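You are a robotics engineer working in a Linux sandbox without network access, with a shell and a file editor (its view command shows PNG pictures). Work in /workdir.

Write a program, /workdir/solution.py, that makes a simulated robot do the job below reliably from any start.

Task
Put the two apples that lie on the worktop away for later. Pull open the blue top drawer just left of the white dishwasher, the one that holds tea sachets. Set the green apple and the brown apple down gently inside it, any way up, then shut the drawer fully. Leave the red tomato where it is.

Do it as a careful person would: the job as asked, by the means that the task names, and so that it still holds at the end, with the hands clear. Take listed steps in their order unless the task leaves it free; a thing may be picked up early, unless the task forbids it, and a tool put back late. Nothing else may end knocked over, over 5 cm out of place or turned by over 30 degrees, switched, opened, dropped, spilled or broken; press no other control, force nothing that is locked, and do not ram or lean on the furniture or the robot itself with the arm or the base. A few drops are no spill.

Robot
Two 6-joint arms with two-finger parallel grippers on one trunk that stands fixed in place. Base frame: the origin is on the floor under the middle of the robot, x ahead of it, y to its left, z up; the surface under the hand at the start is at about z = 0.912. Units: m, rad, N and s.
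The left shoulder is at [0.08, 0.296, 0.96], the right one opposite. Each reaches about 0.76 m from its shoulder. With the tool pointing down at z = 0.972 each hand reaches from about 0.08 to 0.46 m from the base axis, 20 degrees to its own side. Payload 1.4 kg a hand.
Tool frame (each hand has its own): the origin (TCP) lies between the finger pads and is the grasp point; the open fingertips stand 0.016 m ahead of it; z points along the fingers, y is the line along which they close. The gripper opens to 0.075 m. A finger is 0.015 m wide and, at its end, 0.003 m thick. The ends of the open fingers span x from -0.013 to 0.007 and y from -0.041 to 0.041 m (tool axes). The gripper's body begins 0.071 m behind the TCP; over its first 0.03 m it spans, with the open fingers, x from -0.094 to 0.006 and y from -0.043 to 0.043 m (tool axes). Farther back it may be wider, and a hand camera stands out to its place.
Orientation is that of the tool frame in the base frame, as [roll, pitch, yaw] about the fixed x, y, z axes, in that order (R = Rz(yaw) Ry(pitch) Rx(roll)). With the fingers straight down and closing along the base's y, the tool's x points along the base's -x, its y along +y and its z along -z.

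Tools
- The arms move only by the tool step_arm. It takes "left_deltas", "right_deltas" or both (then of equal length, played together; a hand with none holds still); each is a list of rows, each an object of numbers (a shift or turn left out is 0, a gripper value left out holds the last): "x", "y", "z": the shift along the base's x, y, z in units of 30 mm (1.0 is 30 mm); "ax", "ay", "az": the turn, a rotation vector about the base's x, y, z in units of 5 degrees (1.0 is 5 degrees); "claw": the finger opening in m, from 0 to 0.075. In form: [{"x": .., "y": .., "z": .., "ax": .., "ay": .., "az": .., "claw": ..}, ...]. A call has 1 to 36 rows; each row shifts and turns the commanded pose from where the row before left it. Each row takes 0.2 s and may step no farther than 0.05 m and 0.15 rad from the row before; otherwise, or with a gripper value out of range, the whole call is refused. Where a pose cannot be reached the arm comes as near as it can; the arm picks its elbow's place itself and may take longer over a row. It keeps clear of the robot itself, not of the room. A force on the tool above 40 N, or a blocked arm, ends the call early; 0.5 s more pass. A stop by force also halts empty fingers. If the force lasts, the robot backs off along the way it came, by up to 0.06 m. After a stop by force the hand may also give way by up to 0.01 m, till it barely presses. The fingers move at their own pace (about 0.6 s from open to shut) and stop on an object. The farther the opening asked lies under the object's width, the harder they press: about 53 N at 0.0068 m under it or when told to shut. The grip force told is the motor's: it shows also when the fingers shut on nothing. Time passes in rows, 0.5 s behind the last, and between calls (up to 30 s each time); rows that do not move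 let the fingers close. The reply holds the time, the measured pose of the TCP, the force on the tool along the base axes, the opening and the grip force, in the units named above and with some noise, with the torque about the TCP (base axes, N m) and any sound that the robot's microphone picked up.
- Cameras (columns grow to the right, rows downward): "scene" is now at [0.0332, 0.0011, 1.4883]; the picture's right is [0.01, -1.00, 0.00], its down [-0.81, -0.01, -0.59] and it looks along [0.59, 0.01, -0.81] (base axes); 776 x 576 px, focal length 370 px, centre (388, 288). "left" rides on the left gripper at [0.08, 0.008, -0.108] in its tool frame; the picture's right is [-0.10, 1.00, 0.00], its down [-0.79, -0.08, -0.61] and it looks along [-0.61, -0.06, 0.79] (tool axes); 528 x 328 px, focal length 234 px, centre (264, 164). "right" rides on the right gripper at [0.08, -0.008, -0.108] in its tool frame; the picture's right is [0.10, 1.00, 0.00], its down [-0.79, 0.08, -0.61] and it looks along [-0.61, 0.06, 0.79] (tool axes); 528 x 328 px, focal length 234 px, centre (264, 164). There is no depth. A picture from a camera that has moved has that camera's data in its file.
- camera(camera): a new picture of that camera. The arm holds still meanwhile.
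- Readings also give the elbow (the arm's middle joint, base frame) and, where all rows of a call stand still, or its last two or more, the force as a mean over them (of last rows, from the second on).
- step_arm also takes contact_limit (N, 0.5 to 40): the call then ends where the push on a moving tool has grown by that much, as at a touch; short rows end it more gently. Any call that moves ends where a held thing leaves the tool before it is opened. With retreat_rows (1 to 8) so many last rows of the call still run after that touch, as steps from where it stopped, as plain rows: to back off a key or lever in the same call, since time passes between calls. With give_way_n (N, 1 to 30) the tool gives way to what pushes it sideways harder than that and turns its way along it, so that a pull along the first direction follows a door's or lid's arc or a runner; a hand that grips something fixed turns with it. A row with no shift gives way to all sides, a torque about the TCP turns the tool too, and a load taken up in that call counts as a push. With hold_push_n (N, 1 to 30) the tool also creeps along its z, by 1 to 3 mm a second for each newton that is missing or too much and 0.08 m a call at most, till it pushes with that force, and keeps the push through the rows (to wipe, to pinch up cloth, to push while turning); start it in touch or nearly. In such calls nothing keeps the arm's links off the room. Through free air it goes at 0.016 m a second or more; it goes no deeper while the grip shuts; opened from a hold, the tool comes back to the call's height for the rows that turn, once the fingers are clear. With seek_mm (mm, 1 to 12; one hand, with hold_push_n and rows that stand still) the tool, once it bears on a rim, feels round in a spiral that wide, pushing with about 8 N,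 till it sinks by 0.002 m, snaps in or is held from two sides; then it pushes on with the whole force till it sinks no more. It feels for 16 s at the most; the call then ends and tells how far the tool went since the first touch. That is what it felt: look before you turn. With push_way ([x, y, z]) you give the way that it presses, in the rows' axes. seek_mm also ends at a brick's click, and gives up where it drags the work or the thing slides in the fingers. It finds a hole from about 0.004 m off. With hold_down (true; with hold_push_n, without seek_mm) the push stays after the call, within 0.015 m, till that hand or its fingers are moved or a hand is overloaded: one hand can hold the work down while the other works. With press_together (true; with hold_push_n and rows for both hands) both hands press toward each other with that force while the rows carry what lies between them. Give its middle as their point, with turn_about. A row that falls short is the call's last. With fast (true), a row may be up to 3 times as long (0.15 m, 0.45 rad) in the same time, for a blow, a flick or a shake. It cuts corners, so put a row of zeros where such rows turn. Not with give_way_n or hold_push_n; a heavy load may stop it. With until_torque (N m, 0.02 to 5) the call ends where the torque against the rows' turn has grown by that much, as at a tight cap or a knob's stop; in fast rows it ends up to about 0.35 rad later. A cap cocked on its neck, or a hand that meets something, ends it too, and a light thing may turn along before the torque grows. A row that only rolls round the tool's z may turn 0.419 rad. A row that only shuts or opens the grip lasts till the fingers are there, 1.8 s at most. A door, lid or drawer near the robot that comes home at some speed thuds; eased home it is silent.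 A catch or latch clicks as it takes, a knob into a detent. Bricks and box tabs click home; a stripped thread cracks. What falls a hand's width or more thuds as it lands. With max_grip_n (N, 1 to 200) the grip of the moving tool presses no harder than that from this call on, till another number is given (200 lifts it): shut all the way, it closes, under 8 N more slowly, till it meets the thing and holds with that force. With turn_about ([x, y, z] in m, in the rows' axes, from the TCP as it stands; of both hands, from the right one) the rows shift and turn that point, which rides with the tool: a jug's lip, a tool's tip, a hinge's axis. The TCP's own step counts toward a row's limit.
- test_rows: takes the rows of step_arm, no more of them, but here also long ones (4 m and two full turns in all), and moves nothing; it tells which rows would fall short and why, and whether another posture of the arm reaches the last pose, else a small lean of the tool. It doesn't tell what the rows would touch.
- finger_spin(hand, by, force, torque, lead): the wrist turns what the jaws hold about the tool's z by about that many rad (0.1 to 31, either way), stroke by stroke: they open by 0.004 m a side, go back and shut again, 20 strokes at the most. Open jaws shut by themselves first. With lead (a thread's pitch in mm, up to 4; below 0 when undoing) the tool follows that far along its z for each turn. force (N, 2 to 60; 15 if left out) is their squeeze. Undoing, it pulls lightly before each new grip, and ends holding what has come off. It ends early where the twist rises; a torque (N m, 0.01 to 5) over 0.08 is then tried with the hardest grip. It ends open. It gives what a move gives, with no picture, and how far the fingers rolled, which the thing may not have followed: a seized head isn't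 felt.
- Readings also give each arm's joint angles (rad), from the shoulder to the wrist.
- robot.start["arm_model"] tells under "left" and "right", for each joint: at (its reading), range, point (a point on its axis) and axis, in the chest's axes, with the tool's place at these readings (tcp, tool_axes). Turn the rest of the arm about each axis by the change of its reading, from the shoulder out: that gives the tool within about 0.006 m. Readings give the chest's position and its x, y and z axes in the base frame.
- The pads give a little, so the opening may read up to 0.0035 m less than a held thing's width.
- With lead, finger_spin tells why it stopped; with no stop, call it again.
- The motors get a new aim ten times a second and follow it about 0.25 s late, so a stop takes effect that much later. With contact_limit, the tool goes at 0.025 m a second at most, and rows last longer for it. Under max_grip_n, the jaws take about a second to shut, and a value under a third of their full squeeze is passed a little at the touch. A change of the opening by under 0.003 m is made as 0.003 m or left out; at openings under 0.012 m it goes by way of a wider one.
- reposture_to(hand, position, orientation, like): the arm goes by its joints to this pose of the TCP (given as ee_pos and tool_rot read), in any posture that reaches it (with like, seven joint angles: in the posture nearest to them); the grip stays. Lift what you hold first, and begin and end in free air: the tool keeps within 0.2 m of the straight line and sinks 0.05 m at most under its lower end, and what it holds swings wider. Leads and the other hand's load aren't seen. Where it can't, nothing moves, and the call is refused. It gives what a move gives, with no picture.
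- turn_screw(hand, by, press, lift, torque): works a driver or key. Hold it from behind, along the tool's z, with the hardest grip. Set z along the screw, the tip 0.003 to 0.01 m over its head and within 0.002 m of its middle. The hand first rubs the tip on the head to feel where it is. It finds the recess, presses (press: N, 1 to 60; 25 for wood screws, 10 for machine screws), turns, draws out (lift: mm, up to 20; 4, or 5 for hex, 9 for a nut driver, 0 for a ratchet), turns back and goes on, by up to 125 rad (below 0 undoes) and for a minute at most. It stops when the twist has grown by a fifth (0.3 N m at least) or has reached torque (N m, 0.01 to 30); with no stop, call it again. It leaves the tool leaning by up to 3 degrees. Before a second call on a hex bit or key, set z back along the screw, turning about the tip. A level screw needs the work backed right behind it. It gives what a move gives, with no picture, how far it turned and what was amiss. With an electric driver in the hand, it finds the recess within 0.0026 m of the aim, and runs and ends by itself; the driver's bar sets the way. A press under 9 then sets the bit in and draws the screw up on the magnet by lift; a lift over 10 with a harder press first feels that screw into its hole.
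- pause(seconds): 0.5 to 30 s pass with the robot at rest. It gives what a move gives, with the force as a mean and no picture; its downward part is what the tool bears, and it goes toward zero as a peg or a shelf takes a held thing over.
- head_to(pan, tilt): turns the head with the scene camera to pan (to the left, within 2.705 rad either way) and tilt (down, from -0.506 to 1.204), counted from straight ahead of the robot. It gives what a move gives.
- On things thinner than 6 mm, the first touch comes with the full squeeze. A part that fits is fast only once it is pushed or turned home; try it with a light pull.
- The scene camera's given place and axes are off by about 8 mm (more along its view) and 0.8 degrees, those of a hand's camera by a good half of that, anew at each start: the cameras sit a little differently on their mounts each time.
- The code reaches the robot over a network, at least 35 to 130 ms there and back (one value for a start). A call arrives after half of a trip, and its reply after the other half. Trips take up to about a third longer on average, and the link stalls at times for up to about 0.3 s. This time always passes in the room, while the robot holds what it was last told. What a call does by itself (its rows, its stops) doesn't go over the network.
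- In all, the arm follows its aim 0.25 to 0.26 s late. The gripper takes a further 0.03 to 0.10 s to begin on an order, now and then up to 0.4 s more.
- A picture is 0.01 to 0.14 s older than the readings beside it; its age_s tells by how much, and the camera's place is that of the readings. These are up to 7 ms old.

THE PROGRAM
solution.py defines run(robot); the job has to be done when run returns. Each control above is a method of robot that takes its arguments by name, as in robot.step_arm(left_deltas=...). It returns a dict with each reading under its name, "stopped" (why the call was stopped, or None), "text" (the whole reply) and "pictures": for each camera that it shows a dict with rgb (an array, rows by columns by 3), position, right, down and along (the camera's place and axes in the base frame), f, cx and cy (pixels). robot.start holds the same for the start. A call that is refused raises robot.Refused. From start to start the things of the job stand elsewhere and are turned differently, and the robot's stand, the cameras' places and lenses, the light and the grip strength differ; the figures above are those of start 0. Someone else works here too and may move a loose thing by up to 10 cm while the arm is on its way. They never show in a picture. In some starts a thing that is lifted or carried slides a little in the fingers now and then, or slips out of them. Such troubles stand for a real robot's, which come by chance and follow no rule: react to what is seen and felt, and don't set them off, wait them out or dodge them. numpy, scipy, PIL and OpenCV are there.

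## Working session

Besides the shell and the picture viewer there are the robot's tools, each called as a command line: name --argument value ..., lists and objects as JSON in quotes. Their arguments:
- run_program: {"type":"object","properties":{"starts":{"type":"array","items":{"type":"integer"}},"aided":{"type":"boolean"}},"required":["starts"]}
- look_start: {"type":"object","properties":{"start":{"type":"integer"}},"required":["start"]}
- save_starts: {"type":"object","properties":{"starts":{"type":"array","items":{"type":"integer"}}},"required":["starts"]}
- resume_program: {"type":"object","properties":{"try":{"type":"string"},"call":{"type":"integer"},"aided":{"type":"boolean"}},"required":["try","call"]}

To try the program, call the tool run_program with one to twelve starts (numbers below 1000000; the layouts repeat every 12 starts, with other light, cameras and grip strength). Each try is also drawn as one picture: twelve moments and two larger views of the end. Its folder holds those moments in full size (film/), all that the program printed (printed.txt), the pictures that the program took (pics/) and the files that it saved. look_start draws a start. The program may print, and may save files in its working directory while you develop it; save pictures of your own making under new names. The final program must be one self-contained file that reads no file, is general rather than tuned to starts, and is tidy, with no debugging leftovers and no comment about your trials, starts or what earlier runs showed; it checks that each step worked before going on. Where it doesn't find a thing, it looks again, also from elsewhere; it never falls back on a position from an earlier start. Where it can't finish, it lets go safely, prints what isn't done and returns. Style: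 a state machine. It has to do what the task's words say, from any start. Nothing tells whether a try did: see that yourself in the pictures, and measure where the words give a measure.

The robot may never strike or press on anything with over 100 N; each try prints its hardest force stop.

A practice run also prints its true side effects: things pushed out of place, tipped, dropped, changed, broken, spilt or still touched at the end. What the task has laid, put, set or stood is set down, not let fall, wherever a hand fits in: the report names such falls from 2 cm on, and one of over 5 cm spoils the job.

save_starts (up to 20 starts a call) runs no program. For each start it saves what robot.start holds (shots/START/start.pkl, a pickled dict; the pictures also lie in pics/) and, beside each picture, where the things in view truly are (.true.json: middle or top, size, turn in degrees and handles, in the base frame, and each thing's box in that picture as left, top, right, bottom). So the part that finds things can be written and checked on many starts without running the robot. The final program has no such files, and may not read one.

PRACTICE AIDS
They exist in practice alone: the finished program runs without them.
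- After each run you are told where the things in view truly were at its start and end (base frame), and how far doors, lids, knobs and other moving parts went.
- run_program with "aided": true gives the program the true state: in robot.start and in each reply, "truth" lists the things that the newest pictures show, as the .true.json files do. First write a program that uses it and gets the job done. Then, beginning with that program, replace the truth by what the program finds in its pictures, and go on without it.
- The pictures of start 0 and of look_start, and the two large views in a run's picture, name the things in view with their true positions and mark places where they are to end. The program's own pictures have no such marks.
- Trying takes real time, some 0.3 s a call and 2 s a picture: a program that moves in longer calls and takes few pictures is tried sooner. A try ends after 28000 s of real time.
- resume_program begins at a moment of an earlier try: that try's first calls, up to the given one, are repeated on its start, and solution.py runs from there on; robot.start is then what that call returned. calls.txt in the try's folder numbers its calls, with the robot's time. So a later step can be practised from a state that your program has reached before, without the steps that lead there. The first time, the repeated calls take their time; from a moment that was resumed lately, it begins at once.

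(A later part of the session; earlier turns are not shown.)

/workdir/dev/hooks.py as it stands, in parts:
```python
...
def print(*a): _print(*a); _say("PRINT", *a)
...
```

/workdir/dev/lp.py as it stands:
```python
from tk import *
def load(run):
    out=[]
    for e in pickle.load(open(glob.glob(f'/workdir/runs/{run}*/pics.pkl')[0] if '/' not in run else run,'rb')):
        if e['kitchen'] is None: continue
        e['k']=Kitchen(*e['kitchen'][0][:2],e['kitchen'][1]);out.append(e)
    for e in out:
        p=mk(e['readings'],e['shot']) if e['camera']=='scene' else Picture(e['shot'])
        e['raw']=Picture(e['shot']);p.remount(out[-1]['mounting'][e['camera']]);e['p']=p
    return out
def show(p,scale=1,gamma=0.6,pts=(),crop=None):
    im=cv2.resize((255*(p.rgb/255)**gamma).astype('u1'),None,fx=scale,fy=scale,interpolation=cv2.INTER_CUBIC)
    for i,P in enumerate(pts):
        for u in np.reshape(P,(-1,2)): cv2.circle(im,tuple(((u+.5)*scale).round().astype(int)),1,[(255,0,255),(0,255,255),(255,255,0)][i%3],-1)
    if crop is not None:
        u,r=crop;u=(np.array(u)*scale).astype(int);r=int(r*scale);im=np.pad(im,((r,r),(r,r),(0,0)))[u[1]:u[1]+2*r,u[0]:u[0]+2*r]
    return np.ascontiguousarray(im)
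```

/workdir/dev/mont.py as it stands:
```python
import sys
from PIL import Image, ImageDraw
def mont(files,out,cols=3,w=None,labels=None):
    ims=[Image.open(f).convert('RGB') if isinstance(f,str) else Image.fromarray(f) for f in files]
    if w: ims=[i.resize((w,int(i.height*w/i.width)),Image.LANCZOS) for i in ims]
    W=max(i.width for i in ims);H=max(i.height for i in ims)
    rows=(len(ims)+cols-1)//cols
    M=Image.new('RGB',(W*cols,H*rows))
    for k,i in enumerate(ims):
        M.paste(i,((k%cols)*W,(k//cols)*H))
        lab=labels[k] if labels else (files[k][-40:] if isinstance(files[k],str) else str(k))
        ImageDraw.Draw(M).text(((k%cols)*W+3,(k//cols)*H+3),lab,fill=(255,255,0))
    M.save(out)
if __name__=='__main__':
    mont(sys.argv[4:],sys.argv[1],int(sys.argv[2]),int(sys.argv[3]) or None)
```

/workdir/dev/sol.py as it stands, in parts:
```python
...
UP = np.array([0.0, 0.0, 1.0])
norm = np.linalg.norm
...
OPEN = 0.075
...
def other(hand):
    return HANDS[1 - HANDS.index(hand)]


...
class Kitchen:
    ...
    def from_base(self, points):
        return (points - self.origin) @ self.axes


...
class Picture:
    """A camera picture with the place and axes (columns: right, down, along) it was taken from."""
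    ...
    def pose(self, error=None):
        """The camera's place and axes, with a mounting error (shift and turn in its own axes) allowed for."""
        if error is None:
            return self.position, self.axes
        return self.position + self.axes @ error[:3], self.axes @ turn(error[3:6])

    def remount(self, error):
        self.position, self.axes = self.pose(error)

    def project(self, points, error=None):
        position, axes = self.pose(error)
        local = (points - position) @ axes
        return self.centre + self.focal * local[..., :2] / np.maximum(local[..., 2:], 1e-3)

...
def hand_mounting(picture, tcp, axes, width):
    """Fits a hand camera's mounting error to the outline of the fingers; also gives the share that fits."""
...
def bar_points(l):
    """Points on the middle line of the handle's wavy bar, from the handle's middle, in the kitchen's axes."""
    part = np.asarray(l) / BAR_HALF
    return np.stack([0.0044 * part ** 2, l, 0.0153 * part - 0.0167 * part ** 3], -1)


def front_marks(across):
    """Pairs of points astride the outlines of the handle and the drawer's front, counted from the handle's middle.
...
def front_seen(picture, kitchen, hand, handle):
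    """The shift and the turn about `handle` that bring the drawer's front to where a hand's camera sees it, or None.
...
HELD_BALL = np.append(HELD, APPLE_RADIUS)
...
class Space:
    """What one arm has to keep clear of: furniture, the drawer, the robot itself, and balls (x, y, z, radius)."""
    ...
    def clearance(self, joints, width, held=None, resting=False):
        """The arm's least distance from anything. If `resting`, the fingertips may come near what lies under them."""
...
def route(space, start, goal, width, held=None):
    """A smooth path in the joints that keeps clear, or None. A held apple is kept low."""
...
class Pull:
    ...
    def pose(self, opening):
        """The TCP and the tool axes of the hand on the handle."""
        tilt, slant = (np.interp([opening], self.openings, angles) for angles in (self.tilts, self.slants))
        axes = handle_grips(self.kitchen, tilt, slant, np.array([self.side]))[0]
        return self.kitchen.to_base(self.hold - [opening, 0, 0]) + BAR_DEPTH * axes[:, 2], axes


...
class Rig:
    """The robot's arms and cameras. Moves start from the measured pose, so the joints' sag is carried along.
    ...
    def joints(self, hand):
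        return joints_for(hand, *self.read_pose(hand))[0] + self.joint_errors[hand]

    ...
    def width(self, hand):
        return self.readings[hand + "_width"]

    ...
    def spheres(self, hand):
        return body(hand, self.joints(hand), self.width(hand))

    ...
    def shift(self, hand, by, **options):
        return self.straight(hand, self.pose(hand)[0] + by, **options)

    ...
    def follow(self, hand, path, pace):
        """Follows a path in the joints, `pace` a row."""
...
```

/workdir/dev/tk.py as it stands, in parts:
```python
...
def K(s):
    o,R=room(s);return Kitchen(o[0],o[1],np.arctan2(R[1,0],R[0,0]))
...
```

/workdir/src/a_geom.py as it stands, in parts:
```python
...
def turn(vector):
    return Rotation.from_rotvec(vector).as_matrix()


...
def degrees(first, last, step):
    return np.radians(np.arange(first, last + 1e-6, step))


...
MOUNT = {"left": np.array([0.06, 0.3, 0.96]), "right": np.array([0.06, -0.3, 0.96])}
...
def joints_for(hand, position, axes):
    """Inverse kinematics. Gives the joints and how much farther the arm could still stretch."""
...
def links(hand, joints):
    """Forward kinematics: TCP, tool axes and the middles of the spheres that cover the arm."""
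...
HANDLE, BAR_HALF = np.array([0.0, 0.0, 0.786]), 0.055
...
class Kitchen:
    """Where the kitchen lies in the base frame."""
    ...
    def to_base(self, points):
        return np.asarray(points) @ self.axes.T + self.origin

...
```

```bash
cd /workdir/dev; cat hf.py; cat util.py | head -40; sed -n 50,75p ../runs/017_start10/log.txt | cut -c1-210
```

```text
from lp import *
H=pickle.load(open('hp.pkl','rb'))+[dict(e,run='015') for e in load('015') if e['camera']=='left'];ims=[];cnt={}
for e in H:
    p,k=e['p'],e['k'];hp=pose(e['readings'],'left')+(e['readings']['left_width'],);ex=k.to_base(HANDLE-[e['opening'],0,0])
    key=(e['run'],e['opening']>0.05);cnt[key]=cnt.get(key,0)+1
    if cnt[key]>(1 if e['run'] not in ('015','012_start1') else 7): continue
    t=time.time();O=[];S=[]
    for seed in range(2):
        o=front_seen(p,k,hp,ex,seed);S.append(front_seen.score)
        O.append(np.full(6,np.nan) if o is None else np.concatenate([o[0]@hp[1]*1000,np.degrees(o[1]@hp[1])]))
    print(e['run'],e['n'],round(e['opening'],2),S[0],S[1][0],np.median(O,0).round(),'ptp',np.ptp(O,0).round(),round((time.time()-t)/3,1))
import numpy as np, json, pickle, cv2
from PIL import Image, ImageDraw
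from mont import mont
np.set_printoptions(precision=4,suppress=True,linewidth=170)
def loadpic(path):
    j=json.load(open(path[:-4]+'.json'))
    p={k:(np.array(v) if isinstance(v,list) else v) for k,v in j.items()}
    p['rgb']=np.array(Image.open(path).convert('RGB'));return p
def proj(p,X):
    d=X-p['position'];z=d@p['along']
    return np.stack([p['cx']+p['f']*(d@p['right'])/z,p['cy']+p['f']*(d@p['down'])/z],-1),z
def truth(s):
    t=json.load(open(f'/workdir/shots/{s}/pics/000_scene.true.json'))
    return {x['name']:x for x in t['things']}
def room(s):
    d=truth(s%12)['toaster drawer'];a=-np.array(d['axis']);a/=np.linalg.norm(a)
    R=np.array([a,np.cross([0,0,1],a),[0,0,1]]).T
    o=np.array(d['handles'][0]);o[2]=0
    return o,R
def rect(p,oR,axis,val,ra,rb,res,gamma=1,grid=0.05):
    """axis: fixed coordinate (0 d,1 l,2 z). picture x: ra, picture y: rb (from first to second)"""
    o,R=oR
    a=np.linspace(ra[0],ra[1],int(abs(ra[1]-ra[0])/res)+1);b=np.linspace(rb[0],rb[1],int(abs(rb[1]-rb[0])/res)+1)
    A,B=np.meshgrid(a,b);C=0*A+val
    P=np.stack({0:(C,A,B),1:(A,C,B),2:(B,A,C)}[axis],-1)@R.T+o
    uv,z=proj(p,P);uv[z<0]=-9
    im=cv2.remap(p['rgb'],(uv[...,0]-.5).astype('f'),(uv[...,1]-.5).astype('f'),cv2.INTER_CUBIC)
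    im=Image.fromarray((255*(im/255.)**gamma).astype('u1'));d=ImageDraw.Draw(im)
    if grid:
      for v in np.arange(np.ceil(min(ra)/grid),max(ra)/grid)*grid:
        x=abs(v-ra[0])/res;d.text((x-10,12),f'{v:.2f}',fill='yellow')
        for w in np.arange(np.ceil(min(rb)/grid),max(rb)/grid)*grid:
            y=abs(w-rb[0])/res;d.line([x-2,y,x+2,y],fill='magenta');d.line([x,y-2,x,y+2],fill='magenta')
      for w in np.arange(np.ceil(min(rb)/grid),max(rb)/grid)*grid: d.text((0,abs(w-rb[0])/res-5),f'{w:.2f}',fill='yellow')
    return np.array(im)
    route (([ 0.8, -0.6,  1.8,  1. , -0. ,  0. ]), 0.017) 0.4s
35 travel<park<choose_hand t50 l 12 at [-0.1585 -0.0114  1.1449] cmd [ 81.4 -49.4 328.3] got [ 80.3 -41.6 327.7] F [-1.  1. -2.] w 0.0283 0.1   
36 pick t51 l 1 at [-0.1586 -0.0113  1.1472] cmd [0. 0. 0.] got [-0.1  0.1  2.3] F [-1. -2. -2.] w 0.075 0.1   
    route (([-0.15,  0.39,  1.13,  1.32, -0.18,  1.05]), 0.056) 0.1s
37 travel<pick t55 l 19 at [ 0.0854 -0.2502  1.0383] cmd [ 256.7 -237.5 -114.7] got [ 260.1 -236.  -111.6] F [ 2. -0.  2.] w 0.075 0.1   
38 pick t56 l 1 at [ 0.0829 -0.2514  1.0376] cmd [-3.4 -1.5 -3.1] got [-2.4 -1.3 -0.8] F [3. 1. 2.] w 0.075 0.1   
39 sight_apple<first_sight_of_apple<pick camera left [('toaste', [-0.013, 0.0, 0.771]), ('greeni', [0.106, -0.272, 0.94]), ('russet', [0.213, -0.47, 0.94])]
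    hand_mounting (([ 1.3972, -2.9057,  0.9989]), (0.95)) 0.3s
    apple_near (([ 0.0996, -0.2979,  0.9325]), ([-0.0155, -0.0199,  0.1134]), ((0.8219177), (0.8333333333333334))) 0.1s
40 first_sight_of_apple<pick camera scene [('toaste', [-0.013, 0.0, 0.771]), ('greeni', [0.106, -0.272, 0.94]), ('russet', [0.213, -0.47, 0.94])]
    fruit_on_worktop {'green apple': ([ 0.1051, -0.2746,  0.9438]), 'brown apple': ([ 0.2119, -0.4691,  0.9439]), 'tomato': ([ 0.302, -0.392,  0.933])} 0.3s
    calibrate left [ -5. -23. -11.] -> [ -6. -20.  -7.] [-2.  -0.6  1.2  1.3  1.2 -3.6] [0.004, 0.004, 0.0025]
41 pick t58 l 5 at [ 0.0853 -0.2814  0.9793] cmd [  6.9 -31.1 -66.8] got [  6.  -32.2 -63.6] F [2. 1. 3.] w 0.075 0.0   
42 pick t59 l 1 at [ 0.0852 -0.2816  0.9748] cmd [ 0.9  1.1 -3.2] got [-0.1 -0.2 -4.7] F [1. 0. 1.] w 0.075 0.0   
43 sight_apple<pick camera left [('toaste', [-0.013, 0.0, 0.771]), ('greeni', [0.106, -0.272, 0.94]), ('russet', [0.213, -0.47, 0.94])]
    hand_mounting (([ 1.8648, -3.1584,  0.6077]), (0.9833333333333333)) 0.3s
    apple_near (([ 0.0953, -0.2905,  0.9394]), ([-0.0008,  0.0005,  0.0378]), ((0.82631594), (0.8571428571428571))) 0.1s
44 pick t61 l 2 at [ 0.0888 -0.2817  0.9561] cmd [  3.6   0.3 -18. ] got [  3.8   0.1 -18.6] F [ 6. -1.  2.] w 0.075 0.1   
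45 sight_apple<pick camera left [('toaste', [-0.013, 0.0, 0.771]), ('greeni', [0.106, -0.272, 0.94]), ('russet', [0.213, -0.47, 0.94])]
    hand_mounting (([ 2.0447, -3.1274,  0.3799]), (1.0)) 0.1s
    apple_near (([ 0.0952, -0.2888,  0.94  ]), ([-0.0036,  0.0006,  0.0184]), ((0.88888186), (0.8666666666666667))) 0.1s
46 pick t62 l 3 at [ 0.0946 -0.2849  0.9384] cmd [  5.6  -2.9 -19.5] got [  6.   -3.1 -17.7] F [-0.  0.  2.] w 0.075 0.0   
47 pick t64 l 1 at [ 0.0946 -0.2846  0.9377] cmd [0. 0. 0.] got [ 0.   0.3 -0.7] F [ 1. -1.  2.] w 0.0628 26.5 {'max_grip_n': 30}  
48 pick t65 l 4 at [ 0.0873 -0.2824  0.9615] cmd [-3.1  2.3 34.8] got [-7.5  2.  23.5] F [-5.  0. -4.] w 0.0628 25.7   
49 pick t66 l 2 at [ 0.0909 -0.2831  0.9678] cmd [ 4.4  0.3 11.3] got [ 3.5 -0.5  6.5] F [-1.  0. -3.] w 0.0628 25.8   
50 carry camera scene [('toaste', [-0.013, 0.0, 0.771]), ('greeni', [0.103, -0.271, 0.969]), ('russet', [0.213, -0.47, 0.94])]
```

```bash
cd /workdir/dev; cat lp.py; cat > hv.py <<'E'
from lp import *
def drawfront(p,k,handle,o,closing,col):
    marks,_=front_marks(np.sign(closing[2])*closing@k.axes)
    pts=np.vstack([bar_points(np.linspace(-0.055,0.055,23)),marks.mean(0)[26:]])
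    sh,tu=(np.zeros(3),np.zeros(3)) if o is None else o
    return p.project(handle+sh+pts@k.axes.T@turn(tu).T),col
def handpic(e):
    r=e['readings'];h=e['camera'];p=Picture(e['shot']);rt,ra=pose(r,h)
    t,a,_=links(h,joints_for(h,rt,ra)[0]+e['errors'][h]);tw=a@ra.T
    p.position,p.axes=t+tw@(p.position-rt),tw@p.axes
    err,fit=hand_mounting(p,t,a,r[h+'_width']);p.remount(err if fit>0.6 else e['mounting'][h])
    return p,(t,a,r[h+'_width'])
if __name__=='__main__':
    P=pickle.load(open(f'../runs/{sys.argv[1]}/pics.pkl','rb'));ims=[]
    for e in P:
        if 'sight_handle' not in e['tag'] or (len(sys.argv)>2 and str(e['n']) not in sys.argv[2:]): continue
        k=Kitchen(*e['kitchen'][0][:2],e['kitchen'][1]);p,hp=handpic(e);ex=k.to_base(HANDLE-[e['opening'],0,0])
        o=front_seen(p,k,hp,ex);print(e['n'],front_seen.score,o and (k.axes.T@o[0]*1000).round())
        im=cv2.resize((255*(np.asarray(e['shot']['rgb'])/255)**0.6).astype('u1'),None,fx=2,fy=2,interpolation=cv2.INTER_CUBIC)
        for U,c in (drawfront(p,k,ex,None,hp[1][:,1],(255,255,0)),drawfront(p,k,ex,o,hp[1][:,1],(255,0,255))):
            for u in U: cv2.circle(im,tuple(np.round(u*2+.5).astype(int)),2,c,-1)
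        ims.append(im)
    mont(ims,'m1.png',2,800)
E
python3 hv.py 017_start10 14 16 105 118
```

```text
from tk import *
def load(run):
    out=[]
    for e in pickle.load(open(glob.glob(f'/workdir/runs/{run}*/pics.pkl')[0] if '/' not in run else run,'rb')):
        if e['kitchen'] is None: continue
        e['k']=Kitchen(*e['kitchen'][0][:2],e['kitchen'][1]);out.append(e)
    for e in out:
        p=mk(e['readings'],e['shot']) if e['camera']=='scene' else Picture(e['shot'])
        e['raw']=Picture(e['shot']);p.remount(out[-1]['mounting'][e['camera']]);e['p']=p
    return out
def show(p,scale=1,gamma=0.6,pts=(),crop=None):
    im=cv2.resize((255*(p.rgb/255)**gamma).astype('u1'),None,fx=scale,fy=scale,interpolation=cv2.INTER_CUBIC)
    for i,P in enumerate(pts):
        for u in np.reshape(P,(-1,2)): cv2.circle(im,tuple(((u+.5)*scale).round().astype(int)),1,[(255,0,255),(0,255,255),(255,255,0)][i%3],-1)
    if crop is not None:
        u,r=crop;u=(np.array(u)*scale).astype(int);r=int(r*scale);im=np.pad(im,((r,r),(r,r),(0,0)))[u[1]:u[1]+2*r,u[0]:u[0]+2*r]
    return np.ascontiguousarray(im)
14 [0.71 0.9  0.71 0.33] [ 0. 22.  5.]
16 [0.72 0.94 0.65 0.42] [-2.  2. -0.]
105 [0.56 0.54 0.61 0.55] [-8. 33.  6.]
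118 [0.54 0.52 0.61 0.51] None
```

View /workdir/dev/m1.png

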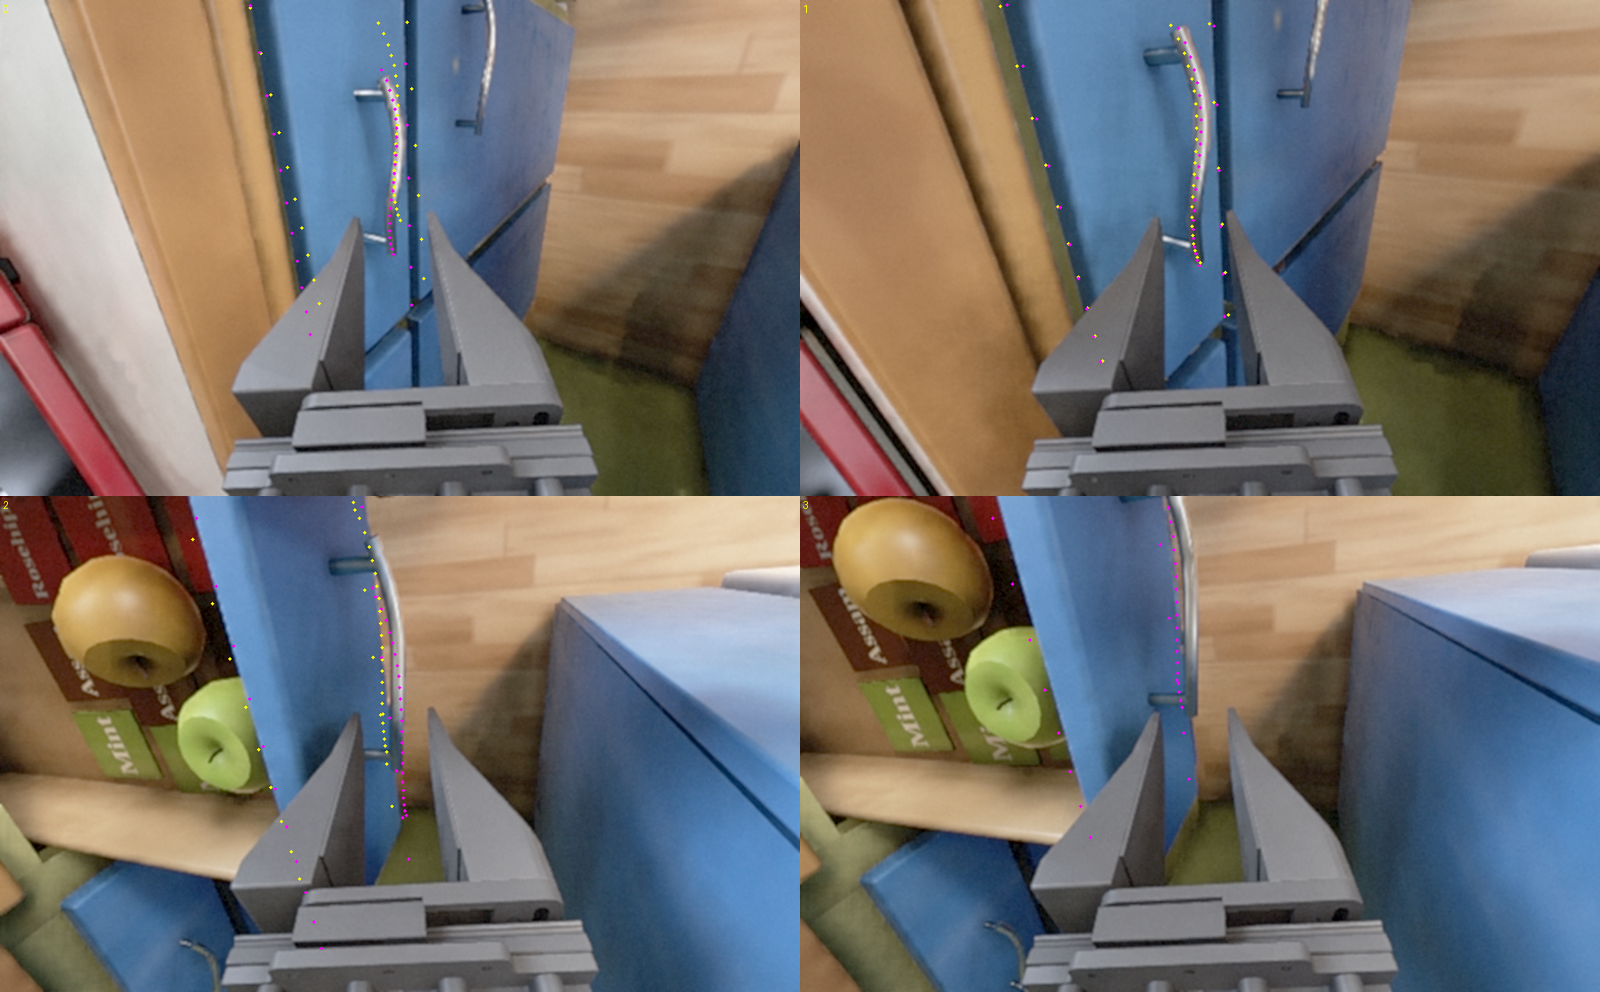

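```bash
cd /workdir; cat > dev/flex.py <<'E'


def run(robot):
    import pickle
    rig = Rig(robot); hand = "left" if 0.05 < rig.width("left") < 0.07 else "right"
    k = Kitchen(*KK)
    sph = np.column_stack(rig.spheres(other(hand)))
    space = Space(hand, k, 0.3, [*sph[:13], *(sph[13::2] + [0, 0, 0, 0.015])])
    space.boxes["fruit"] = (0.0, 0.6, -0.8, 0.0, 0.9, 1.0)
    rig.shift(hand, 0.09 * UP)
    rnd = np.random.default_rng(1); out = []
    q = rnd.uniform([-1.2, -0.2, 0.6, -1.3, -1.0, -1.8], [1.4, 1.4, 2.6, 1.4, 1.0, 1.8], (6000, 6))
    t, a, _ = links(hand, q)
    q = q[(t[:, 2] < 1.2) & (a[:, 2, 2] < 0.1) & (abs(joints_for(hand, t, a)[0] - q).max(1) < 0.01)]
    q = q[space.clearance(q, OPEN, HELD_BALL) > 0.055][:44]
    q = list(q)
    while q:
        j = rig.joints(hand); g = q.pop(int(np.argmin([norm(x - j) for x in q])))
        p = route(space, j, g, OPEN)
        if p is None: continue
        try: rig.follow(hand, p, 0.035)
        except Trouble as e: print(e); break
        r = robot.camera(camera=hand)
        out.append(({a: b for a, b in rig.readings.items() if a not in ("pictures", "truth")}, p[-1] - p[-3], r["truth"], r["pictures"][hand]))
        if rig.width(hand) < 0.05: break
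    pickle.dump((hand, out), open("flex.pkl", "wb")); print(len(out))
E
cd dev; python3 - <<'E'
from tk import *
k=K(10);open('../solution.py','w').write(open('sol.py').read()+f"\nKK=({k.origin[0]},{k.origin[1]},{k.heading})\n"+open('flex.py').read())
E
sed -n 48,52p ../runs/017_start10/calls.txt | cut -c1-150
```

```text
48 64.9 s step_arm
49 65.8 s step_arm
50 65.9 s camera
51 71.2 s step_arm
52 72.0 s step_arm
```

resume_program --try "017_start10" --call 49 --aided true

```text
start 10: the program ran to its end; ended at 184 s after 89 calls; force stops 0; side effects: greening apple a2 is still touched; picture: runs/018_start10/film.png
truly, at the start (base frame, m): toaster drawer middle [0.601, 0.496, 0.771], slid to 0.0 (shut 0.0, open 0.34); greening apple middle [0.495, 0.224, 0.94], turned 105.0 degrees; russet apple middle [0.602, 0.026, 0.94], turned 14.0 degrees; disposer switch middle [0.42, -0.366, 0.791], turned to -24.0 degrees (shut -24.0, open 24.0); dishwasher start button middle [0.404, -0.13, 0.806], slid to -0.0 (shut 0.0, open 0.002); dishwasher cancel button middle [0.404, -0.065, 0.806], slid to -0.0 (shut 0.0, open 0.002); dishwasher quick button middle [0.404, 0.015, 0.806], slid to -0.0 (shut 0.0, open 0.002); pull-out pantry middle [-0.105, 0.79, 0.806], slid to 0.0 (shut 0.0, open 0.5); dishwasher normal button middle [0.404, 0.055, 0.806], slid to -0.0 (shut 0.0, open 0.002); dishwasher heavy button middle [0.404, 0.095, 0.806], slid to -0.0 (shut 0.0, open 0.002); microwave door middle [0.556, 0.753, 1.054], turned to 0.0 degrees (shut 0.0, open 95.0)
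truly, at the end (base frame, m): toaster drawer middle [0.376, 0.496, 0.771], slid to 0.2247 (shut 0.0, open 0.34); greening apple middle [0.223, 0.836, 1.095], turned -11.0 degrees; toaster drawer inside top [0.438, 0.496, 0.748], turned -90.0 degrees; russet apple middle [0.602, 0.026, 0.94], turned 14.0 degrees; disposer switch middle [0.42, -0.366, 0.791], turned to -24.0 degrees (shut -24.0, open 24.0); microwave door middle [0.556, 0.753, 1.054], turned to 0.0 degrees (shut 0.0, open 95.0); dishwasher start button middle [0.404, -0.13, 0.806], slid to -0.0 (shut 0.0, open 0.002); dishwasher cancel button middle [0.404, -0.065, 0.806], slid to -0.0 (shut 0.0, open 0.002); pull-out pantry middle [-0.105, 0.79, 0.806], slid to 0.0 (shut 0.0, open 0.5); tea sachet middle [0.263, 0.569, 0.749], turned -89.0 degrees
truly, parts that move: toaster drawer slides from 0 (shut) to 340 (open) mm: 0 at the start, 0 to 227.3 on the way, 224.7 at the end; disposer switch turns from -24 (shut) to 24 (open) degrees: -24 at the start, -24 to -24 on the way, -24 at the end; dishwasher start button slides from 0 (shut) to 2 (open) mm: -0 at the start, -0 to -0 on the way, -0 at the end; dishwasher cancel button slides from 0 (shut) to 2 (open) mm: -0 at the start, -0 to -0 on the way, -0 at the end; dishwasher quick button slides from 0 (shut) to 2 (open) mm: -0 at the start, -0 to -0 on the way, -0 at the end; pull-out pantry slides from 0 (shut) to 500 (open) mm: 0 at the start, 0 to 0 on the way, 0 at the end; dishwasher normal button slides from 0 (shut) to 2 (open) mm: -0 at the start, -0 to -0 on the way, -0 at the end; dishwasher heavy button slides from 0 (shut) to 2 (open) mm: -0 at the start, -0 to -0 on the way, -0 at the end
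44
```

```bash
cd /workdir/dev; cat > fx.py <<'E'
from tk import *
def loadf(run):
    hand,out=pickle.load(open(f'../runs/{run}/flex.pkl','rb'))
    Q=[];T=[];D=[];Y=[]
    for r,d,tr,_ in out:
        t=[x for x in tr if 'apple' in x['name']]
        p,a=pose(r,hand)
        t=[x for x in t if norm(np.array(x['centre'])-p)<0.07]
        if t: Q.append(joints_for(hand,p,a)[0]);T.append(t[0]['centre']);D.append(d)
    return hand,np.array(Q),np.array(T),np.array(D)
def torques(hand,Q):
    # gravity torque per joint from point masses
    def U(q):
        t,a,s=links(hand,q)
        return 1.2*s[...,1,2]+1.0*s[...,6,2]+0.4*s[...,10,2]+0.4*s[...,11,2]+0.65*(t+a@np.array([-0.04,0,-0.11]))[...,2]+0.13*t[...,2]
    return np.stack([-(U(Q+1e-4*e)-U(Q-1e-4*e))/2e-4*9.81 for e in np.eye(6)],-1)
if __name__=='__main__':
  for run in sys.argv[1:]:
    hand,Q,T,D=loadf(run);tau=torques(hand,Q);print(len(Q),'tau range',tau.min(0).round(2),tau.max(0).round(2))
    t,a,_=links(hand,Q);raw=np.einsum('ni,nij->nj',T-t,a);print('raw tool',(raw.mean(0)*1000).round(1),(raw.std(0)*1000).round(1))
    for name,F in (('off',[]),('flex',[tau]),('sign',[np.tanh(tau/0.05)]),('dir',[np.sign(D)]),('gain',[Q-Q.mean(0)]),('flex+sign',[tau,np.tanh(tau/0.05)])):
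      for base in (0,1):
        def res(v):
            e=v[3:9]+sum(f*v[15+6*i:21+6*i] for i,f in enumerate(F));t,a,_=links(hand,Q+e)
            p=t+a@v[:3]
            if base: p=p+v[9:12]+np.cross(v[12:15],p-MOUNT[hand])
            return np.concatenate([(p-T).ravel()*1000,v[:3]*100,v[3:]*3])
        s=least_squares(res,np.zeros(15+6*len(F)));r=s.fun[:T.size]
        print(name,base,'rms',r.std().round(2),'max',abs(r).max().round(1),'pt',(s.x[:3]*1000).round(1),'off',np.degrees(s.x[3:9]).round(1),(s.x[9:12]*1000).round(1) if base else '',np.degrees(s.x[12:15]).round(1) if base else '',np.degrees(s.x[15:]).round(2))
E
python3 fx.py 018_start10
```

```text
44 tau range [-0.    3.74  4.42  0.25 -0.47 -0.08] [-0.   11.05  6.47  1.5   0.39  0.08]
raw tool [7.3 0.5 0.3] [ 9.2 11.2  4.5]
off 0 rms 4.64 max 10.3 pt [ 0.8 -0.3 -9. ] off [ 0.3  2.2 -0.6  1.7 -0.5 -0.9]   []
off 1 rms 0.87 max 2.0 pt [-0.  -0.7 -6.5] off [-0.2  1.2  0.4  3.2  1.3 -2. ] [13.3 -2.6 -3.1] [-0.2 -1.2  0.1] []
flex 0 rms 4.51 max 10.9 pt [ 0.9 -0.3 -9.5] off [ 0.2  3.1 -0.8  3.4 -0.3 -0.8]   [-0.   -0.08 -0.06 -1.03  2.02  8.78]
flex 1 rms 0.82 max 1.9 pt [ 0.1 -0.7 -6.4] off [-0.5  0.8  0.6  2.8  1.3 -2. ] [13.5 -2.6 -3.7] [-0.3 -1.2  0.4] [ 0.    0.03 -0.02  0.14 -0.54  8.05]
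sign 0 rms 4.5 max 10.0 pt [ 0.9 -0.3 -7.5] off [ 0.3  1.  -0.4  0.7 -0.5 -0.8]   [ 0.    1.01 -0.36  1.38  0.96  0.08]
sign 1 rms 0.86 max 2.2 pt [ 0.1 -0.7 -6.5] off [-0.2  0.6  0.2  1.5  1.3 -2. ] [13.4 -2.6 -3.2] [-0.3 -1.2  0.1] [ 0.    0.59  0.21  1.61 -0.07  0.63]
dir 0 rms 4.21 max 13.6 pt [ 0.8 -0.4 -9.6] off [ 0.2  2.5 -0.9  1.7 -0.3 -1.1]   [-0.27 -0.08  0.1  -0.02  0.11 -3.11]
dir 1 rms 0.76 max 2.0 pt [-0.1 -0.7 -6.4] off [-0.1  1.2  0.4  3.2  1.3 -1.9] [13.1 -2.5 -2.7] [-0.2 -1.2 -0. ] [-0.08 -0.02  0.05  0.05 -0.03  0.13]
gain 0 rms 2.63 max 7.9 pt [-0.8 -0.5 -6.4] off [-0.3  2.3 -1.1  2.6  0.8 -1.3]   [-1.14 -0.07  0.82  0.48  0.01  0.09]
gain 1 rms 0.83 max 1.9 pt [ 0.3 -0.7 -6.5] off [-0.3  1.   0.4  3.1  1.3 -2. ] [13.8 -2.6 -4.1] [-0.3 -1.2  0.2] [ 0.04  0.26 -0.04 -0.11  0.14 -0.57]
flex+sign 0 rms 4.47 max 10.3 pt [ 0.6 -0.3 -8.8] off [ 0.2  1.5 -0.4  1.1 -0.4 -0.8]   [-0.   -0.07 -0.04 -0.77 -1.37 14.26 -0.    1.46 -0.37  1.98  0.98 -0.76]
flex+sign 1 rms 0.81 max 2.0 pt [ 0.1 -0.7 -6.2] off [-0.6  0.4  0.3  1.3  1.2 -2. ] [13.5 -2.6 -3.6] [-0.3 -1.2  0.5] [ 0.    0.04 -0.02  0.23 -1.25  2.99  0.    0.37  0.34  1.39  0.22  0.35]
```

```bash
cd /workdir; grep -H "carry camera" runs/01[0-7]*/log.txt | cut -d' ' -f1 | while read x; do f=${x%%:*}; n=${x##*:}; echo "$f $n $(grep "^$((n-1)) " $f | cut -c1-30)"; done; cd dev; python3 - <<'E'
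from tk import *
KS={s:(float(K(s).origin[0]),float(K(s).origin[1]),float(K(s).heading)) for s in range(12)}
src=open('flex.py').read().replace('k = Kitchen(*KK)','''tr = [t for t in robot.camera(camera="scene")["truth"] if t["name"] == "toaster drawer"][0]
    a = -np.array(tr["axis"]); k = min((Kitchen(*v) for v in KS.values()), key=lambda k: abs(k.from_base(np.array(tr["centre"]))[1]) + norm(k.inward - a) + 0.3 * abs(k.from_base(np.array(tr["centre"]))[0] + 0.06))''')
open('../solution.py','w').write(open('sol.py').read()+f"\nKS={KS}\n"+src)
E
```

```text
runs/012_start3/log.txt 47 46 pick t63 r 2 at [ 0.0634 -0
runs/012_start3/log.txt 85 84 pick t117 r 2 at [ 0.1517 -
runs/012_start4/log.txt 51 50 pick t74 r 2 at [ 0.1401 -0
runs/012_start4/log.txt 83 82 pick t124 r 2 at [ 0.0969 -
runs/012_start8/log.txt 45 44 pick t62 r 3 at [ 0.2091 -0
runs/012_start8/log.txt 77 76 pick t110 r 2 at [ 0.1039 -
runs/017_start1/log.txt 51 50 pick t65 r 2 at [ 0.2118 -0
runs/017_start1/log.txt 87 86 pick t120 r 2 at [ 0.1534 -
runs/017_start10/log.txt 50 49 pick t66 l 2 at [ 0.0909 -0
runs/017_start10/log.txt 84 83 pick t110 l 1 at [ 0.1947 -
runs/017_start2/log.txt 65 64 pick t88 r 4 at [ 0.1529 -0
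runs/017_start2/log.txt 150 149 pick t192 l 2 at [ 0.0497 
runs/017_start2/log.txt 184 183 pick t237 r 2 at [ 0.1388 
runs/017_start2/log.txt 217 216 pick t274 l 1 at [ 0.0318 
runs/017_start6/log.txt 50 49 pick t63 r 2 at [ 0.0834 -0
runs/017_start6/log.txt 82 81 pick t109 r 2 at [ 0.1795 -
runs/017_start7/log.txt 48 47 pick t65 r 2 at [ 0.1447 -0
runs/017_start7/log.txt 77 76 pick t109 r 2 at [ 0.1988 -
```

resume_program --try "017_start2" --call 149 --aided true

```text
start 2: the program ran to its end; ended at 317 s after 90 calls; force stops 0; side effects: greening apple a2 is still touched; picture: runs/019_start2/film.png
truly, at the start (base frame, m): toaster drawer middle [0.882, -0.109, 0.771], slid to 0.0 (shut 0.0, open 0.34); greening apple middle [0.622, -0.177, 0.94], turned 105.0 degrees; russet apple middle [0.573, -0.319, 0.94], turned 90.0 degrees; dishwasher cancel button middle [0.346, -0.367, 0.806], slid to -0.0 (shut 0.0, open 0.002); dishwasher quick button middle [0.402, -0.31, 0.806], slid to -0.0 (shut 0.0, open 0.002); dishwasher start button middle [0.3, -0.413, 0.806], slid to -0.0 (shut 0.0, open 0.002); dishwasher normal button middle [0.431, -0.282, 0.806], slid to -0.0 (shut 0.0, open 0.002); dishwasher heavy button middle [0.459, -0.254, 0.806], slid to -0.0 (shut 0.0, open 0.002); dishwasher door middle [0.425, -0.326, 0.508], turned to 0.0 degrees (shut 0.0, open 88.0); plum tomato middle [0.677, -0.45, 0.932], turned -134.0 degrees; pull-out pantry middle [0.591, 0.597, 0.806], slid to 0.0 (shut 0.0, open 0.5)
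truly, at the end (base frame, m): toaster drawer middle [0.685, 0.088, 0.771], slid to 0.2784 (shut 0.0, open 0.34); greening apple middle [0.151, 0.087, 1.008], turned 129.0 degrees; toaster drawer inside top [0.729, 0.044, 0.748], turned -135.0 degrees; russet apple middle [0.573, -0.319, 0.94], turned 90.0 degrees; dishwasher start button middle [0.3, -0.413, 0.806], slid to -0.0 (shut 0.0, open 0.002); dishwasher cancel button middle [0.346, -0.367, 0.806], slid to -0.0 (shut 0.0, open 0.002); dishwasher quick button middle [0.402, -0.31, 0.806], slid to -0.0 (shut 0.0, open 0.002)
truly, parts that move: toaster drawer slides from 0 (shut) to 340 (open) mm: 0 at the start, 0 to 282.6 on the way, 278.4 at the end; dishwasher cancel button slides from 0 (shut) to 2 (open) mm: -0 at the start, -0 to -0 on the way, -0 at the end; dishwasher quick button slides from 0 (shut) to 2 (open) mm: -0 at the start, -0 to -0 on the way, -0 at the end; dishwasher start button slides from 0 (shut) to 2 (open) mm: -0 at the start, -0 to -0 on the way, -0 at the end; dishwasher normal button slides from 0 (shut) to 2 (open) mm: -0 at the start, -0 to -0 on the way, -0 at the end; dishwasher heavy button slides from 0 (shut) to 2 (open) mm: -0 at the start, -0 to -0 on the way, -0 at the end; dishwasher door turns from 0 (shut) to 88 (open) degrees: 0 at the start, 0 to 0 on the way, 0 at the end; pull-out pantry slides from 0 (shut) to 500 (open) mm: 0 at the start, 0 to 0 on the way, 0 at the end
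44
```

resume_program --try "017_start2" --call 64 --aided true

```text
start 2: the program ran to its end; ended at 221 s after 91 calls; force stops 0; side effects: greening apple a2 is still touched; picture: runs/020_start2/film.png
truly, at the start (base frame, m): toaster drawer middle [0.882, -0.109, 0.771], slid to 0.0 (shut 0.0, open 0.34); greening apple middle [0.622, -0.177, 0.94], turned 105.0 degrees; russet apple middle [0.573, -0.319, 0.94], turned 90.0 degrees; dishwasher cancel button middle [0.346, -0.367, 0.806], slid to -0.0 (shut 0.0, open 0.002); dishwasher quick button middle [0.402, -0.31, 0.806], slid to -0.0 (shut 0.0, open 0.002); dishwasher start button middle [0.3, -0.413, 0.806], slid to -0.0 (shut 0.0, open 0.002); dishwasher normal button middle [0.431, -0.282, 0.806], slid to -0.0 (shut 0.0, open 0.002); dishwasher heavy button middle [0.459, -0.254, 0.806], slid to -0.0 (shut 0.0, open 0.002); dishwasher door middle [0.425, -0.326, 0.508], turned to 0.0 degrees (shut 0.0, open 88.0); plum tomato middle [0.677, -0.45, 0.932], turned -134.0 degrees; pull-out pantry middle [0.591, 0.597, 0.806], slid to 0.0 (shut 0.0, open 0.5)
truly, at the end (base frame, m): toaster drawer middle [0.685, 0.088, 0.771], slid to 0.2784 (shut 0.0, open 0.34); greening apple middle [0.178, -0.753, 1.196], turned 110.0 degrees; toaster drawer inside top [0.729, 0.044, 0.748], turned -135.0 degrees; russet apple middle [0.573, -0.319, 0.94], turned 90.0 degrees; swivel spout middle [0.232, -1.087, 1.222], turned to 0.0 degrees (shut -75.0, open 60.0); sink stopper middle [0.396, -1.054, 0.946], turned -135.0 degrees
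truly, parts that move: toaster drawer slides from 0 (shut) to 340 (open) mm: 0 at the start, 0 to 282.6 on the way, 278.4 at the end; dishwasher cancel button slides from 0 (shut) to 2 (open) mm: -0 at the start, -0 to -0 on the way, -0 at the end; dishwasher quick button slides from 0 (shut) to 2 (open) mm: -0 at the start, -0 to -0 on the way, -0 at the end; dishwasher start button slides from 0 (shut) to 2 (open) mm: -0 at the start, -0 to -0 on the way, -0 at the end; dishwasher normal button slides from 0 (shut) to 2 (open) mm: -0 at the start, -0 to -0 on the way, -0 at the end; dishwasher heavy button slides from 0 (shut) to 2 (open) mm: -0 at the start, -0 to -0 on the way, -0 at the end; dishwasher door turns from 0 (shut) to 88 (open) degrees: 0 at the start, 0 to 0 on the way, 0 at the end; pull-out pantry slides from 0 (shut) to 500 (open) mm: 0 at the start, 0 to 0 on the way, 0 at the end
44
```

resume_program --try "017_start1" --call 50 --aided true

```text
start 1: the program ran to its end; ended at 184 s after 90 calls; force stops 0; side effects: greening apple a2 is still touched; toaster drawer is still touched; picture: runs/021_start1/film.png
truly, at the start (base frame, m): toaster drawer middle [0.776, -0.145, 0.771], slid to 0.0 (shut 0.0, open 0.34); greening apple middle [0.457, -0.482, 0.94], turned -49.0 degrees; russet apple middle [0.294, -0.554, 0.94], turned 50.0 degrees; dishwasher start button middle [0.194, -0.448, 0.806], slid to -0.0 (shut 0.0, open 0.002); dishwasher cancel button middle [0.24, -0.402, 0.806], slid to -0.0 (shut 0.0, open 0.002); dishwasher quick button middle [0.296, -0.346, 0.806], slid to -0.0 (shut 0.0, open 0.002); plum tomato middle [0.408, -0.648, 0.932], turned -134.0 degrees; dishwasher normal button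 middle [0.325, -0.317, 0.806], slid to -0.0 (shut 0.0, open 0.002); dishwasher heavy button middle [0.353, -0.289, 0.806], slid to -0.0 (shut 0.0, open 0.002); disposer switch middle [0.038, -0.626, 0.791], turned to -24.0 degrees (shut -24.0, open 24.0)
truly, at the end (base frame, m): toaster drawer middle [0.58, 0.052, 0.771], slid to 0.2773 (shut 0.0, open 0.34); greening apple middle [0.321, 0.016, 1.014], turned 88.0 degrees; toaster drawer inside top [0.624, 0.008, 0.748], turned -135.0 degrees; russet apple middle [0.294, -0.554, 0.94], turned 50.0 degrees; tea sachet middle [0.502, 0.131, 0.749], turned -135.0 degrees; tea sachet middle [0.45, 0.08, 0.749], turned -132.0 degrees; tea sachet middle [0.551, 0.183, 0.749], turned -134.0 degrees; tea sachet middle [0.56, 0.073, 0.749], turned -132.0 degrees; tea sachet middle [0.61, 0.123, 0.749], turned -137.0 degrees; tea sachet middle [0.616, 0.015, 0.749], turned -131.0 degrees; tea sachet middle [0.667, 0.065, 0.749], turned -132.0 degrees; dishwasher heavy button middle [0.353, -0.289, 0.806], slid to -0.0 (shut 0.0, open 0.002); pull-out pantry middle [0.485, 0.562, 0.806], slid to -0.0 (shut 0.0, open 0.5)
truly, parts that move: toaster drawer slides from 0 (shut) to 340 (open) mm: 0 at the start, 0 to 279.3 on the way, 277.3 at the end; dishwasher start button slides from 0 (shut) to 2 (open) mm: -0 at the start, -0 to -0 on the way, -0 at the end; dishwasher cancel button slides from 0 (shut) to 2 (open) mm: -0 at the start, -0 to -0 on the way, -0 at the end; dishwasher quick button slides from 0 (shut) to 2 (open) mm: -0 at the start, -0 to -0 on the way, -0 at the end; dishwasher normal button slides from 0 (shut) to 2 (open) mm: -0 at the start, -0 to -0 on the way, -0 at the end; dishwasher heavy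 button slides from 0 (shut) to 2 (open) mm: -0 at the start, -0 to -0 on the way, -0 at the end; disposer switch turns from -24 (shut) to 24 (open) degrees: -24 at the start, -24 to -24 on the way, -24 at the end; small pull-out board slides from 0 (shut) to 300 (open) mm: 0 at the start, 0 to 0 on the way, 0 at the end
44
```

resume_program --try "017_start6" --call 49 --aided true

```text
start 6: the program ran to its end; ended at 197 s after 90 calls; force stops 0; side effects: greening apple a2 is still touched; toaster drawer is still touched; picture: runs/022_start6/film.png
truly, at the start (base frame, m): toaster drawer middle [0.847, -0.145, 0.771], slid to 0.0 (shut 0.0, open 0.34); greening apple middle [0.404, -0.402, 0.94], turned 61.0 degrees; dishwasher quick button middle [0.367, -0.346, 0.806], slid to -0.0 (shut 0.0, open 0.002); dishwasher normal button middle [0.395, -0.317, 0.806], slid to -0.0 (shut 0.0, open 0.002); dishwasher cancel button middle [0.31, -0.402, 0.806], slid to -0.0 (shut 0.0, open 0.002); dishwasher heavy button middle [0.424, -0.289, 0.806], slid to -0.0 (shut 0.0, open 0.002); dishwasher start button middle [0.264, -0.448, 0.806], slid to -0.0 (shut 0.0, open 0.002); pull-out pantry middle [0.555, 0.562, 0.806], slid to -0.0 (shut 0.0, open 0.5); dishwasher door middle [0.39, -0.362, 0.508], turned to 0.0 degrees (shut 0.0, open 88.0); disposer switch middle [0.109, -0.626, 0.791], turned to -24.0 degrees (shut -24.0, open 24.0); plum tomato middle [0.472, -0.655, 0.932], turned -134.0 degrees
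truly, at the end (base frame, m): toaster drawer middle [0.65, 0.052, 0.771], slid to 0.2775 (shut 0.0, open 0.34); greening apple middle [0.385, -0.095, 0.78], turned 111.0 degrees; toaster drawer inside top [0.694, 0.008, 0.748], turned -135.0 degrees; russet apple middle [0.401, -0.551, 0.94], turned 123.0 degrees; tea sachet middle [0.572, 0.131, 0.749], turned -135.0 degrees; tea sachet middle [0.521, 0.08, 0.749], turned -132.0 degrees; tea sachet middle [0.621, 0.183, 0.749], turned -134.0 degrees; tea sachet middle [0.63, 0.073, 0.749], turned -132.0 degrees; tea sachet middle [0.577, 0.022, 0.749], turned -131.0 degrees; dishwasher heavy button middle [0.424, -0.289, 0.806], slid to -0.0 (shut 0.0, open 0.002); tea sachet middle [0.68, 0.123, 0.749], turned -137.0 degrees; tea sachet middle [0.635, -0.034, 0.749], turned -138.0 degrees; tea sachet middle [0.687, 0.015, 0.749], turned -131.0 degrees; tea sachet middle [0.738, 0.066, 0.749], turned -132.0 degrees; dishwasher door middle [0.39, -0.362, 0.508], turned to 0.0 degrees (shut 0.0, open 88.0); pull-out pantry middle [0.555, 0.562, 0.806], slid to -0.0 (shut 0.0, open 0.5)
truly, parts that move: toaster drawer slides from 0 (shut) to 340 (open) mm: 0 at the start, 0 to 284 on the way, 277.5 at the end; dishwasher quick button slides from 0 (shut) to 2 (open) mm: -0 at the start, -0 to -0 on the way, -0 at the end; dishwasher normal button slides from 0 (shut) to 2 (open) mm: -0 at the start, -0 to -0 on the way, -0 at the end; dishwasher cancel button slides from 0 (shut) to 2 (open) mm: -0 at the start, -0 to -0 on the way, -0 at the end; dishwasher heavy button slides from 0 (shut) to 2 (open) mm: -0 at the start, -0 to -0 on the way, -0 at the end; dishwasher start button slides from 0 (shut) to 2 (open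) mm: -0 at the start, -0 to -0 on the way, -0 at the end; pull-out pantry slides from 0 (shut) to 500 (open) mm: -0 at the start, -0 to -0 on the way, -0 at the end; dishwasher door turns from 0 (shut) to 88 (open) degrees: 0 at the start, 0 to 0 on the way, 0 at the end
44
```

```bash
cd /workdir/dev; python3 fx.py 019_start2 020_start2 021_start1 022_start6 | grep -E "^[0-9]|^raw|^off|^flex 1|^dir 1"
```

```text
44 tau range [-0.    4.46  0.01 -0.67 -0.31 -0.08] [-0.   13.69  6.45  1.49  0.45  0.07]
raw tool [ 17.   -2.  -10.2] [3.2 4.9 2.4]
off 0 rms 2.43 max 9.2 pt [ 14.5  -0.6 -12.4] off [-0.3  0.3  0.2  0.5  0.9 -1.5]   []
off 1 rms 0.94 max 3.5 pt [ 14.7  -0.6 -12.4] off [-1.2  1.1 -0.4  0.7 -0.5 -1.6] [-0.3  2.7 -5.1] [ 0.2 -1.3  1.1] []
flex 1 rms 0.7 max 2.5 pt [ 15.1  -0.6 -11. ] off [ 0.2  0.4 -0.4  0.1 -0.5 -1.7] [ 0.1  2.7 -2.8] [ 0.2 -1.3 -0.3] [-0.    0.05  0.07  0.4   0.96  7.91]
dir 1 rms 0.76 max 2.8 pt [ 14.6  -0.6 -12.4] off [-2.7  1.3 -0.5  0.6 -0.6 -1.6] [-1.4  3.4 -4.9] [ 0.1 -1.4  2.7] [-0.11 -0.05 -0.    0.05 -0.   -0.28]
44 tau range [-0.    3.84  1.7  -0.55 -0.49 -0.06] [-0.   13.79  6.44  1.48  0.45  0.08]
raw tool [ 1.4  2.1 -2.5] [2.8 3.1 2.1]
off 0 rms 1.66 max 4.9 pt [-0.   0.9 -4.8] off [-0.1  0.6 -0.2  0.4 -0.3  2.5]   []
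off 1 rms 0.79 max 2.0 pt [ 0.2  0.9 -4.9] off [ 2.3  1.3 -0.   0.2 -0.2  2.5] [ 0.5 -1.2 -2.3] [ 0.1 -1.3 -2.2] []
flex 1 rms 0.63 max 2.2 pt [ 0.4  0.8 -3.7] off [ 2.3  0.7  0.1 -0.3 -0.2  2.3] [ 0.7 -1.  -0.6] [ 0.1 -1.2 -2.2] [-0.    0.04  0.04  0.46  0.9   2.18]
dir 1 rms 0.62 max 1.6 pt [ 0.   0.9 -4.8] off [ 2.1  1.4 -0.1  0.2 -0.2  2.5] [ 0.2 -1.2 -2.2] [ 0.1 -1.3 -2. ] [-0.11 -0.03 -0.02 -0.03  0.03  0.07]
44 tau range [-0.    3.95  1.51  0.19 -0.46 -0.07] [-0.   11.7   6.44  1.48  0.48  0.07]
raw tool [ 2.2 -1.7  3.1] [9.7 9.4 6. ]
off 0 rms 4.87 max 15.5 pt [-3.  -0.1 -4.2] off [-0.4  2.1 -1.1  2.6 -0.  -0.2]   []
off 1 rms 0.83 max 2.1 pt [-3.2 -0.1 -4.6] off [ 0.6  1.  -0.6  4.8  2.1 -0.4] [15.7 -0.8 -5.7] [-0.5 -0.8 -1.3] []
flex 1 rms 0.69 max 2.2 pt [-2.9 -0.1 -3.2] off [-0.3  0.4 -0.4  3.8  2.1 -0.3] [15.7 -0.9 -3.8] [-0.5 -0.7 -0.4] [0.   0.04 0.03 0.75 1.09 6.55]
dir 1 rms 0.73 max 2.2 pt [-3.3 -0.1 -4.9] off [ 1.1  1.1 -0.6  4.8  2.1 -0.3] [15.4 -0.8 -5.5] [-0.5 -0.8 -1.8] [-0.09 -0.02  0.02  0.03  0.03  0.2 ]
44 tau range [-0.    3.85  1.68 -0.56 -0.49 -0.07] [-0.   11.98  6.43  1.48  0.46  0.07]
raw tool [-0.3  2.5 -5.7] [3.3 2.8 3.8]
off 0 rms 2.98 max 10.7 pt [ 0.6  0.7 -5.5] off [ 0.4 -0.3  0.3 -0.7 -0.6  2. ]   []
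off 1 rms 0.85 max 2.1 pt [-0.8  0.6 -5.9] off [-1.4  0.9 -0.5 -0.7 -1.2  1.6] [-6.   1.7 -3.2] [ 0.  -1.   1.7] []
flex 1 rms 0.62 max 1.8 pt [-0.5  0.5 -4.2] off [-0.8  0.3 -0.4 -1.4 -1.2  1.5] [-5.9  1.8 -0.7] [-0.  -1.   1.2] [-0.    0.04  0.04  0.54  0.94 16.84]
dir 1 rms 0.71 max 2.4 pt [-0.7  0.6 -5.7] off [ 2.   0.9 -0.5 -0.7 -1.2  1.7] [-6.3  1.8 -2.9] [ 0.1 -1.  -1.7] [-0.1  -0.02 -0.02 -0.09 -0.1  -0.17]
```

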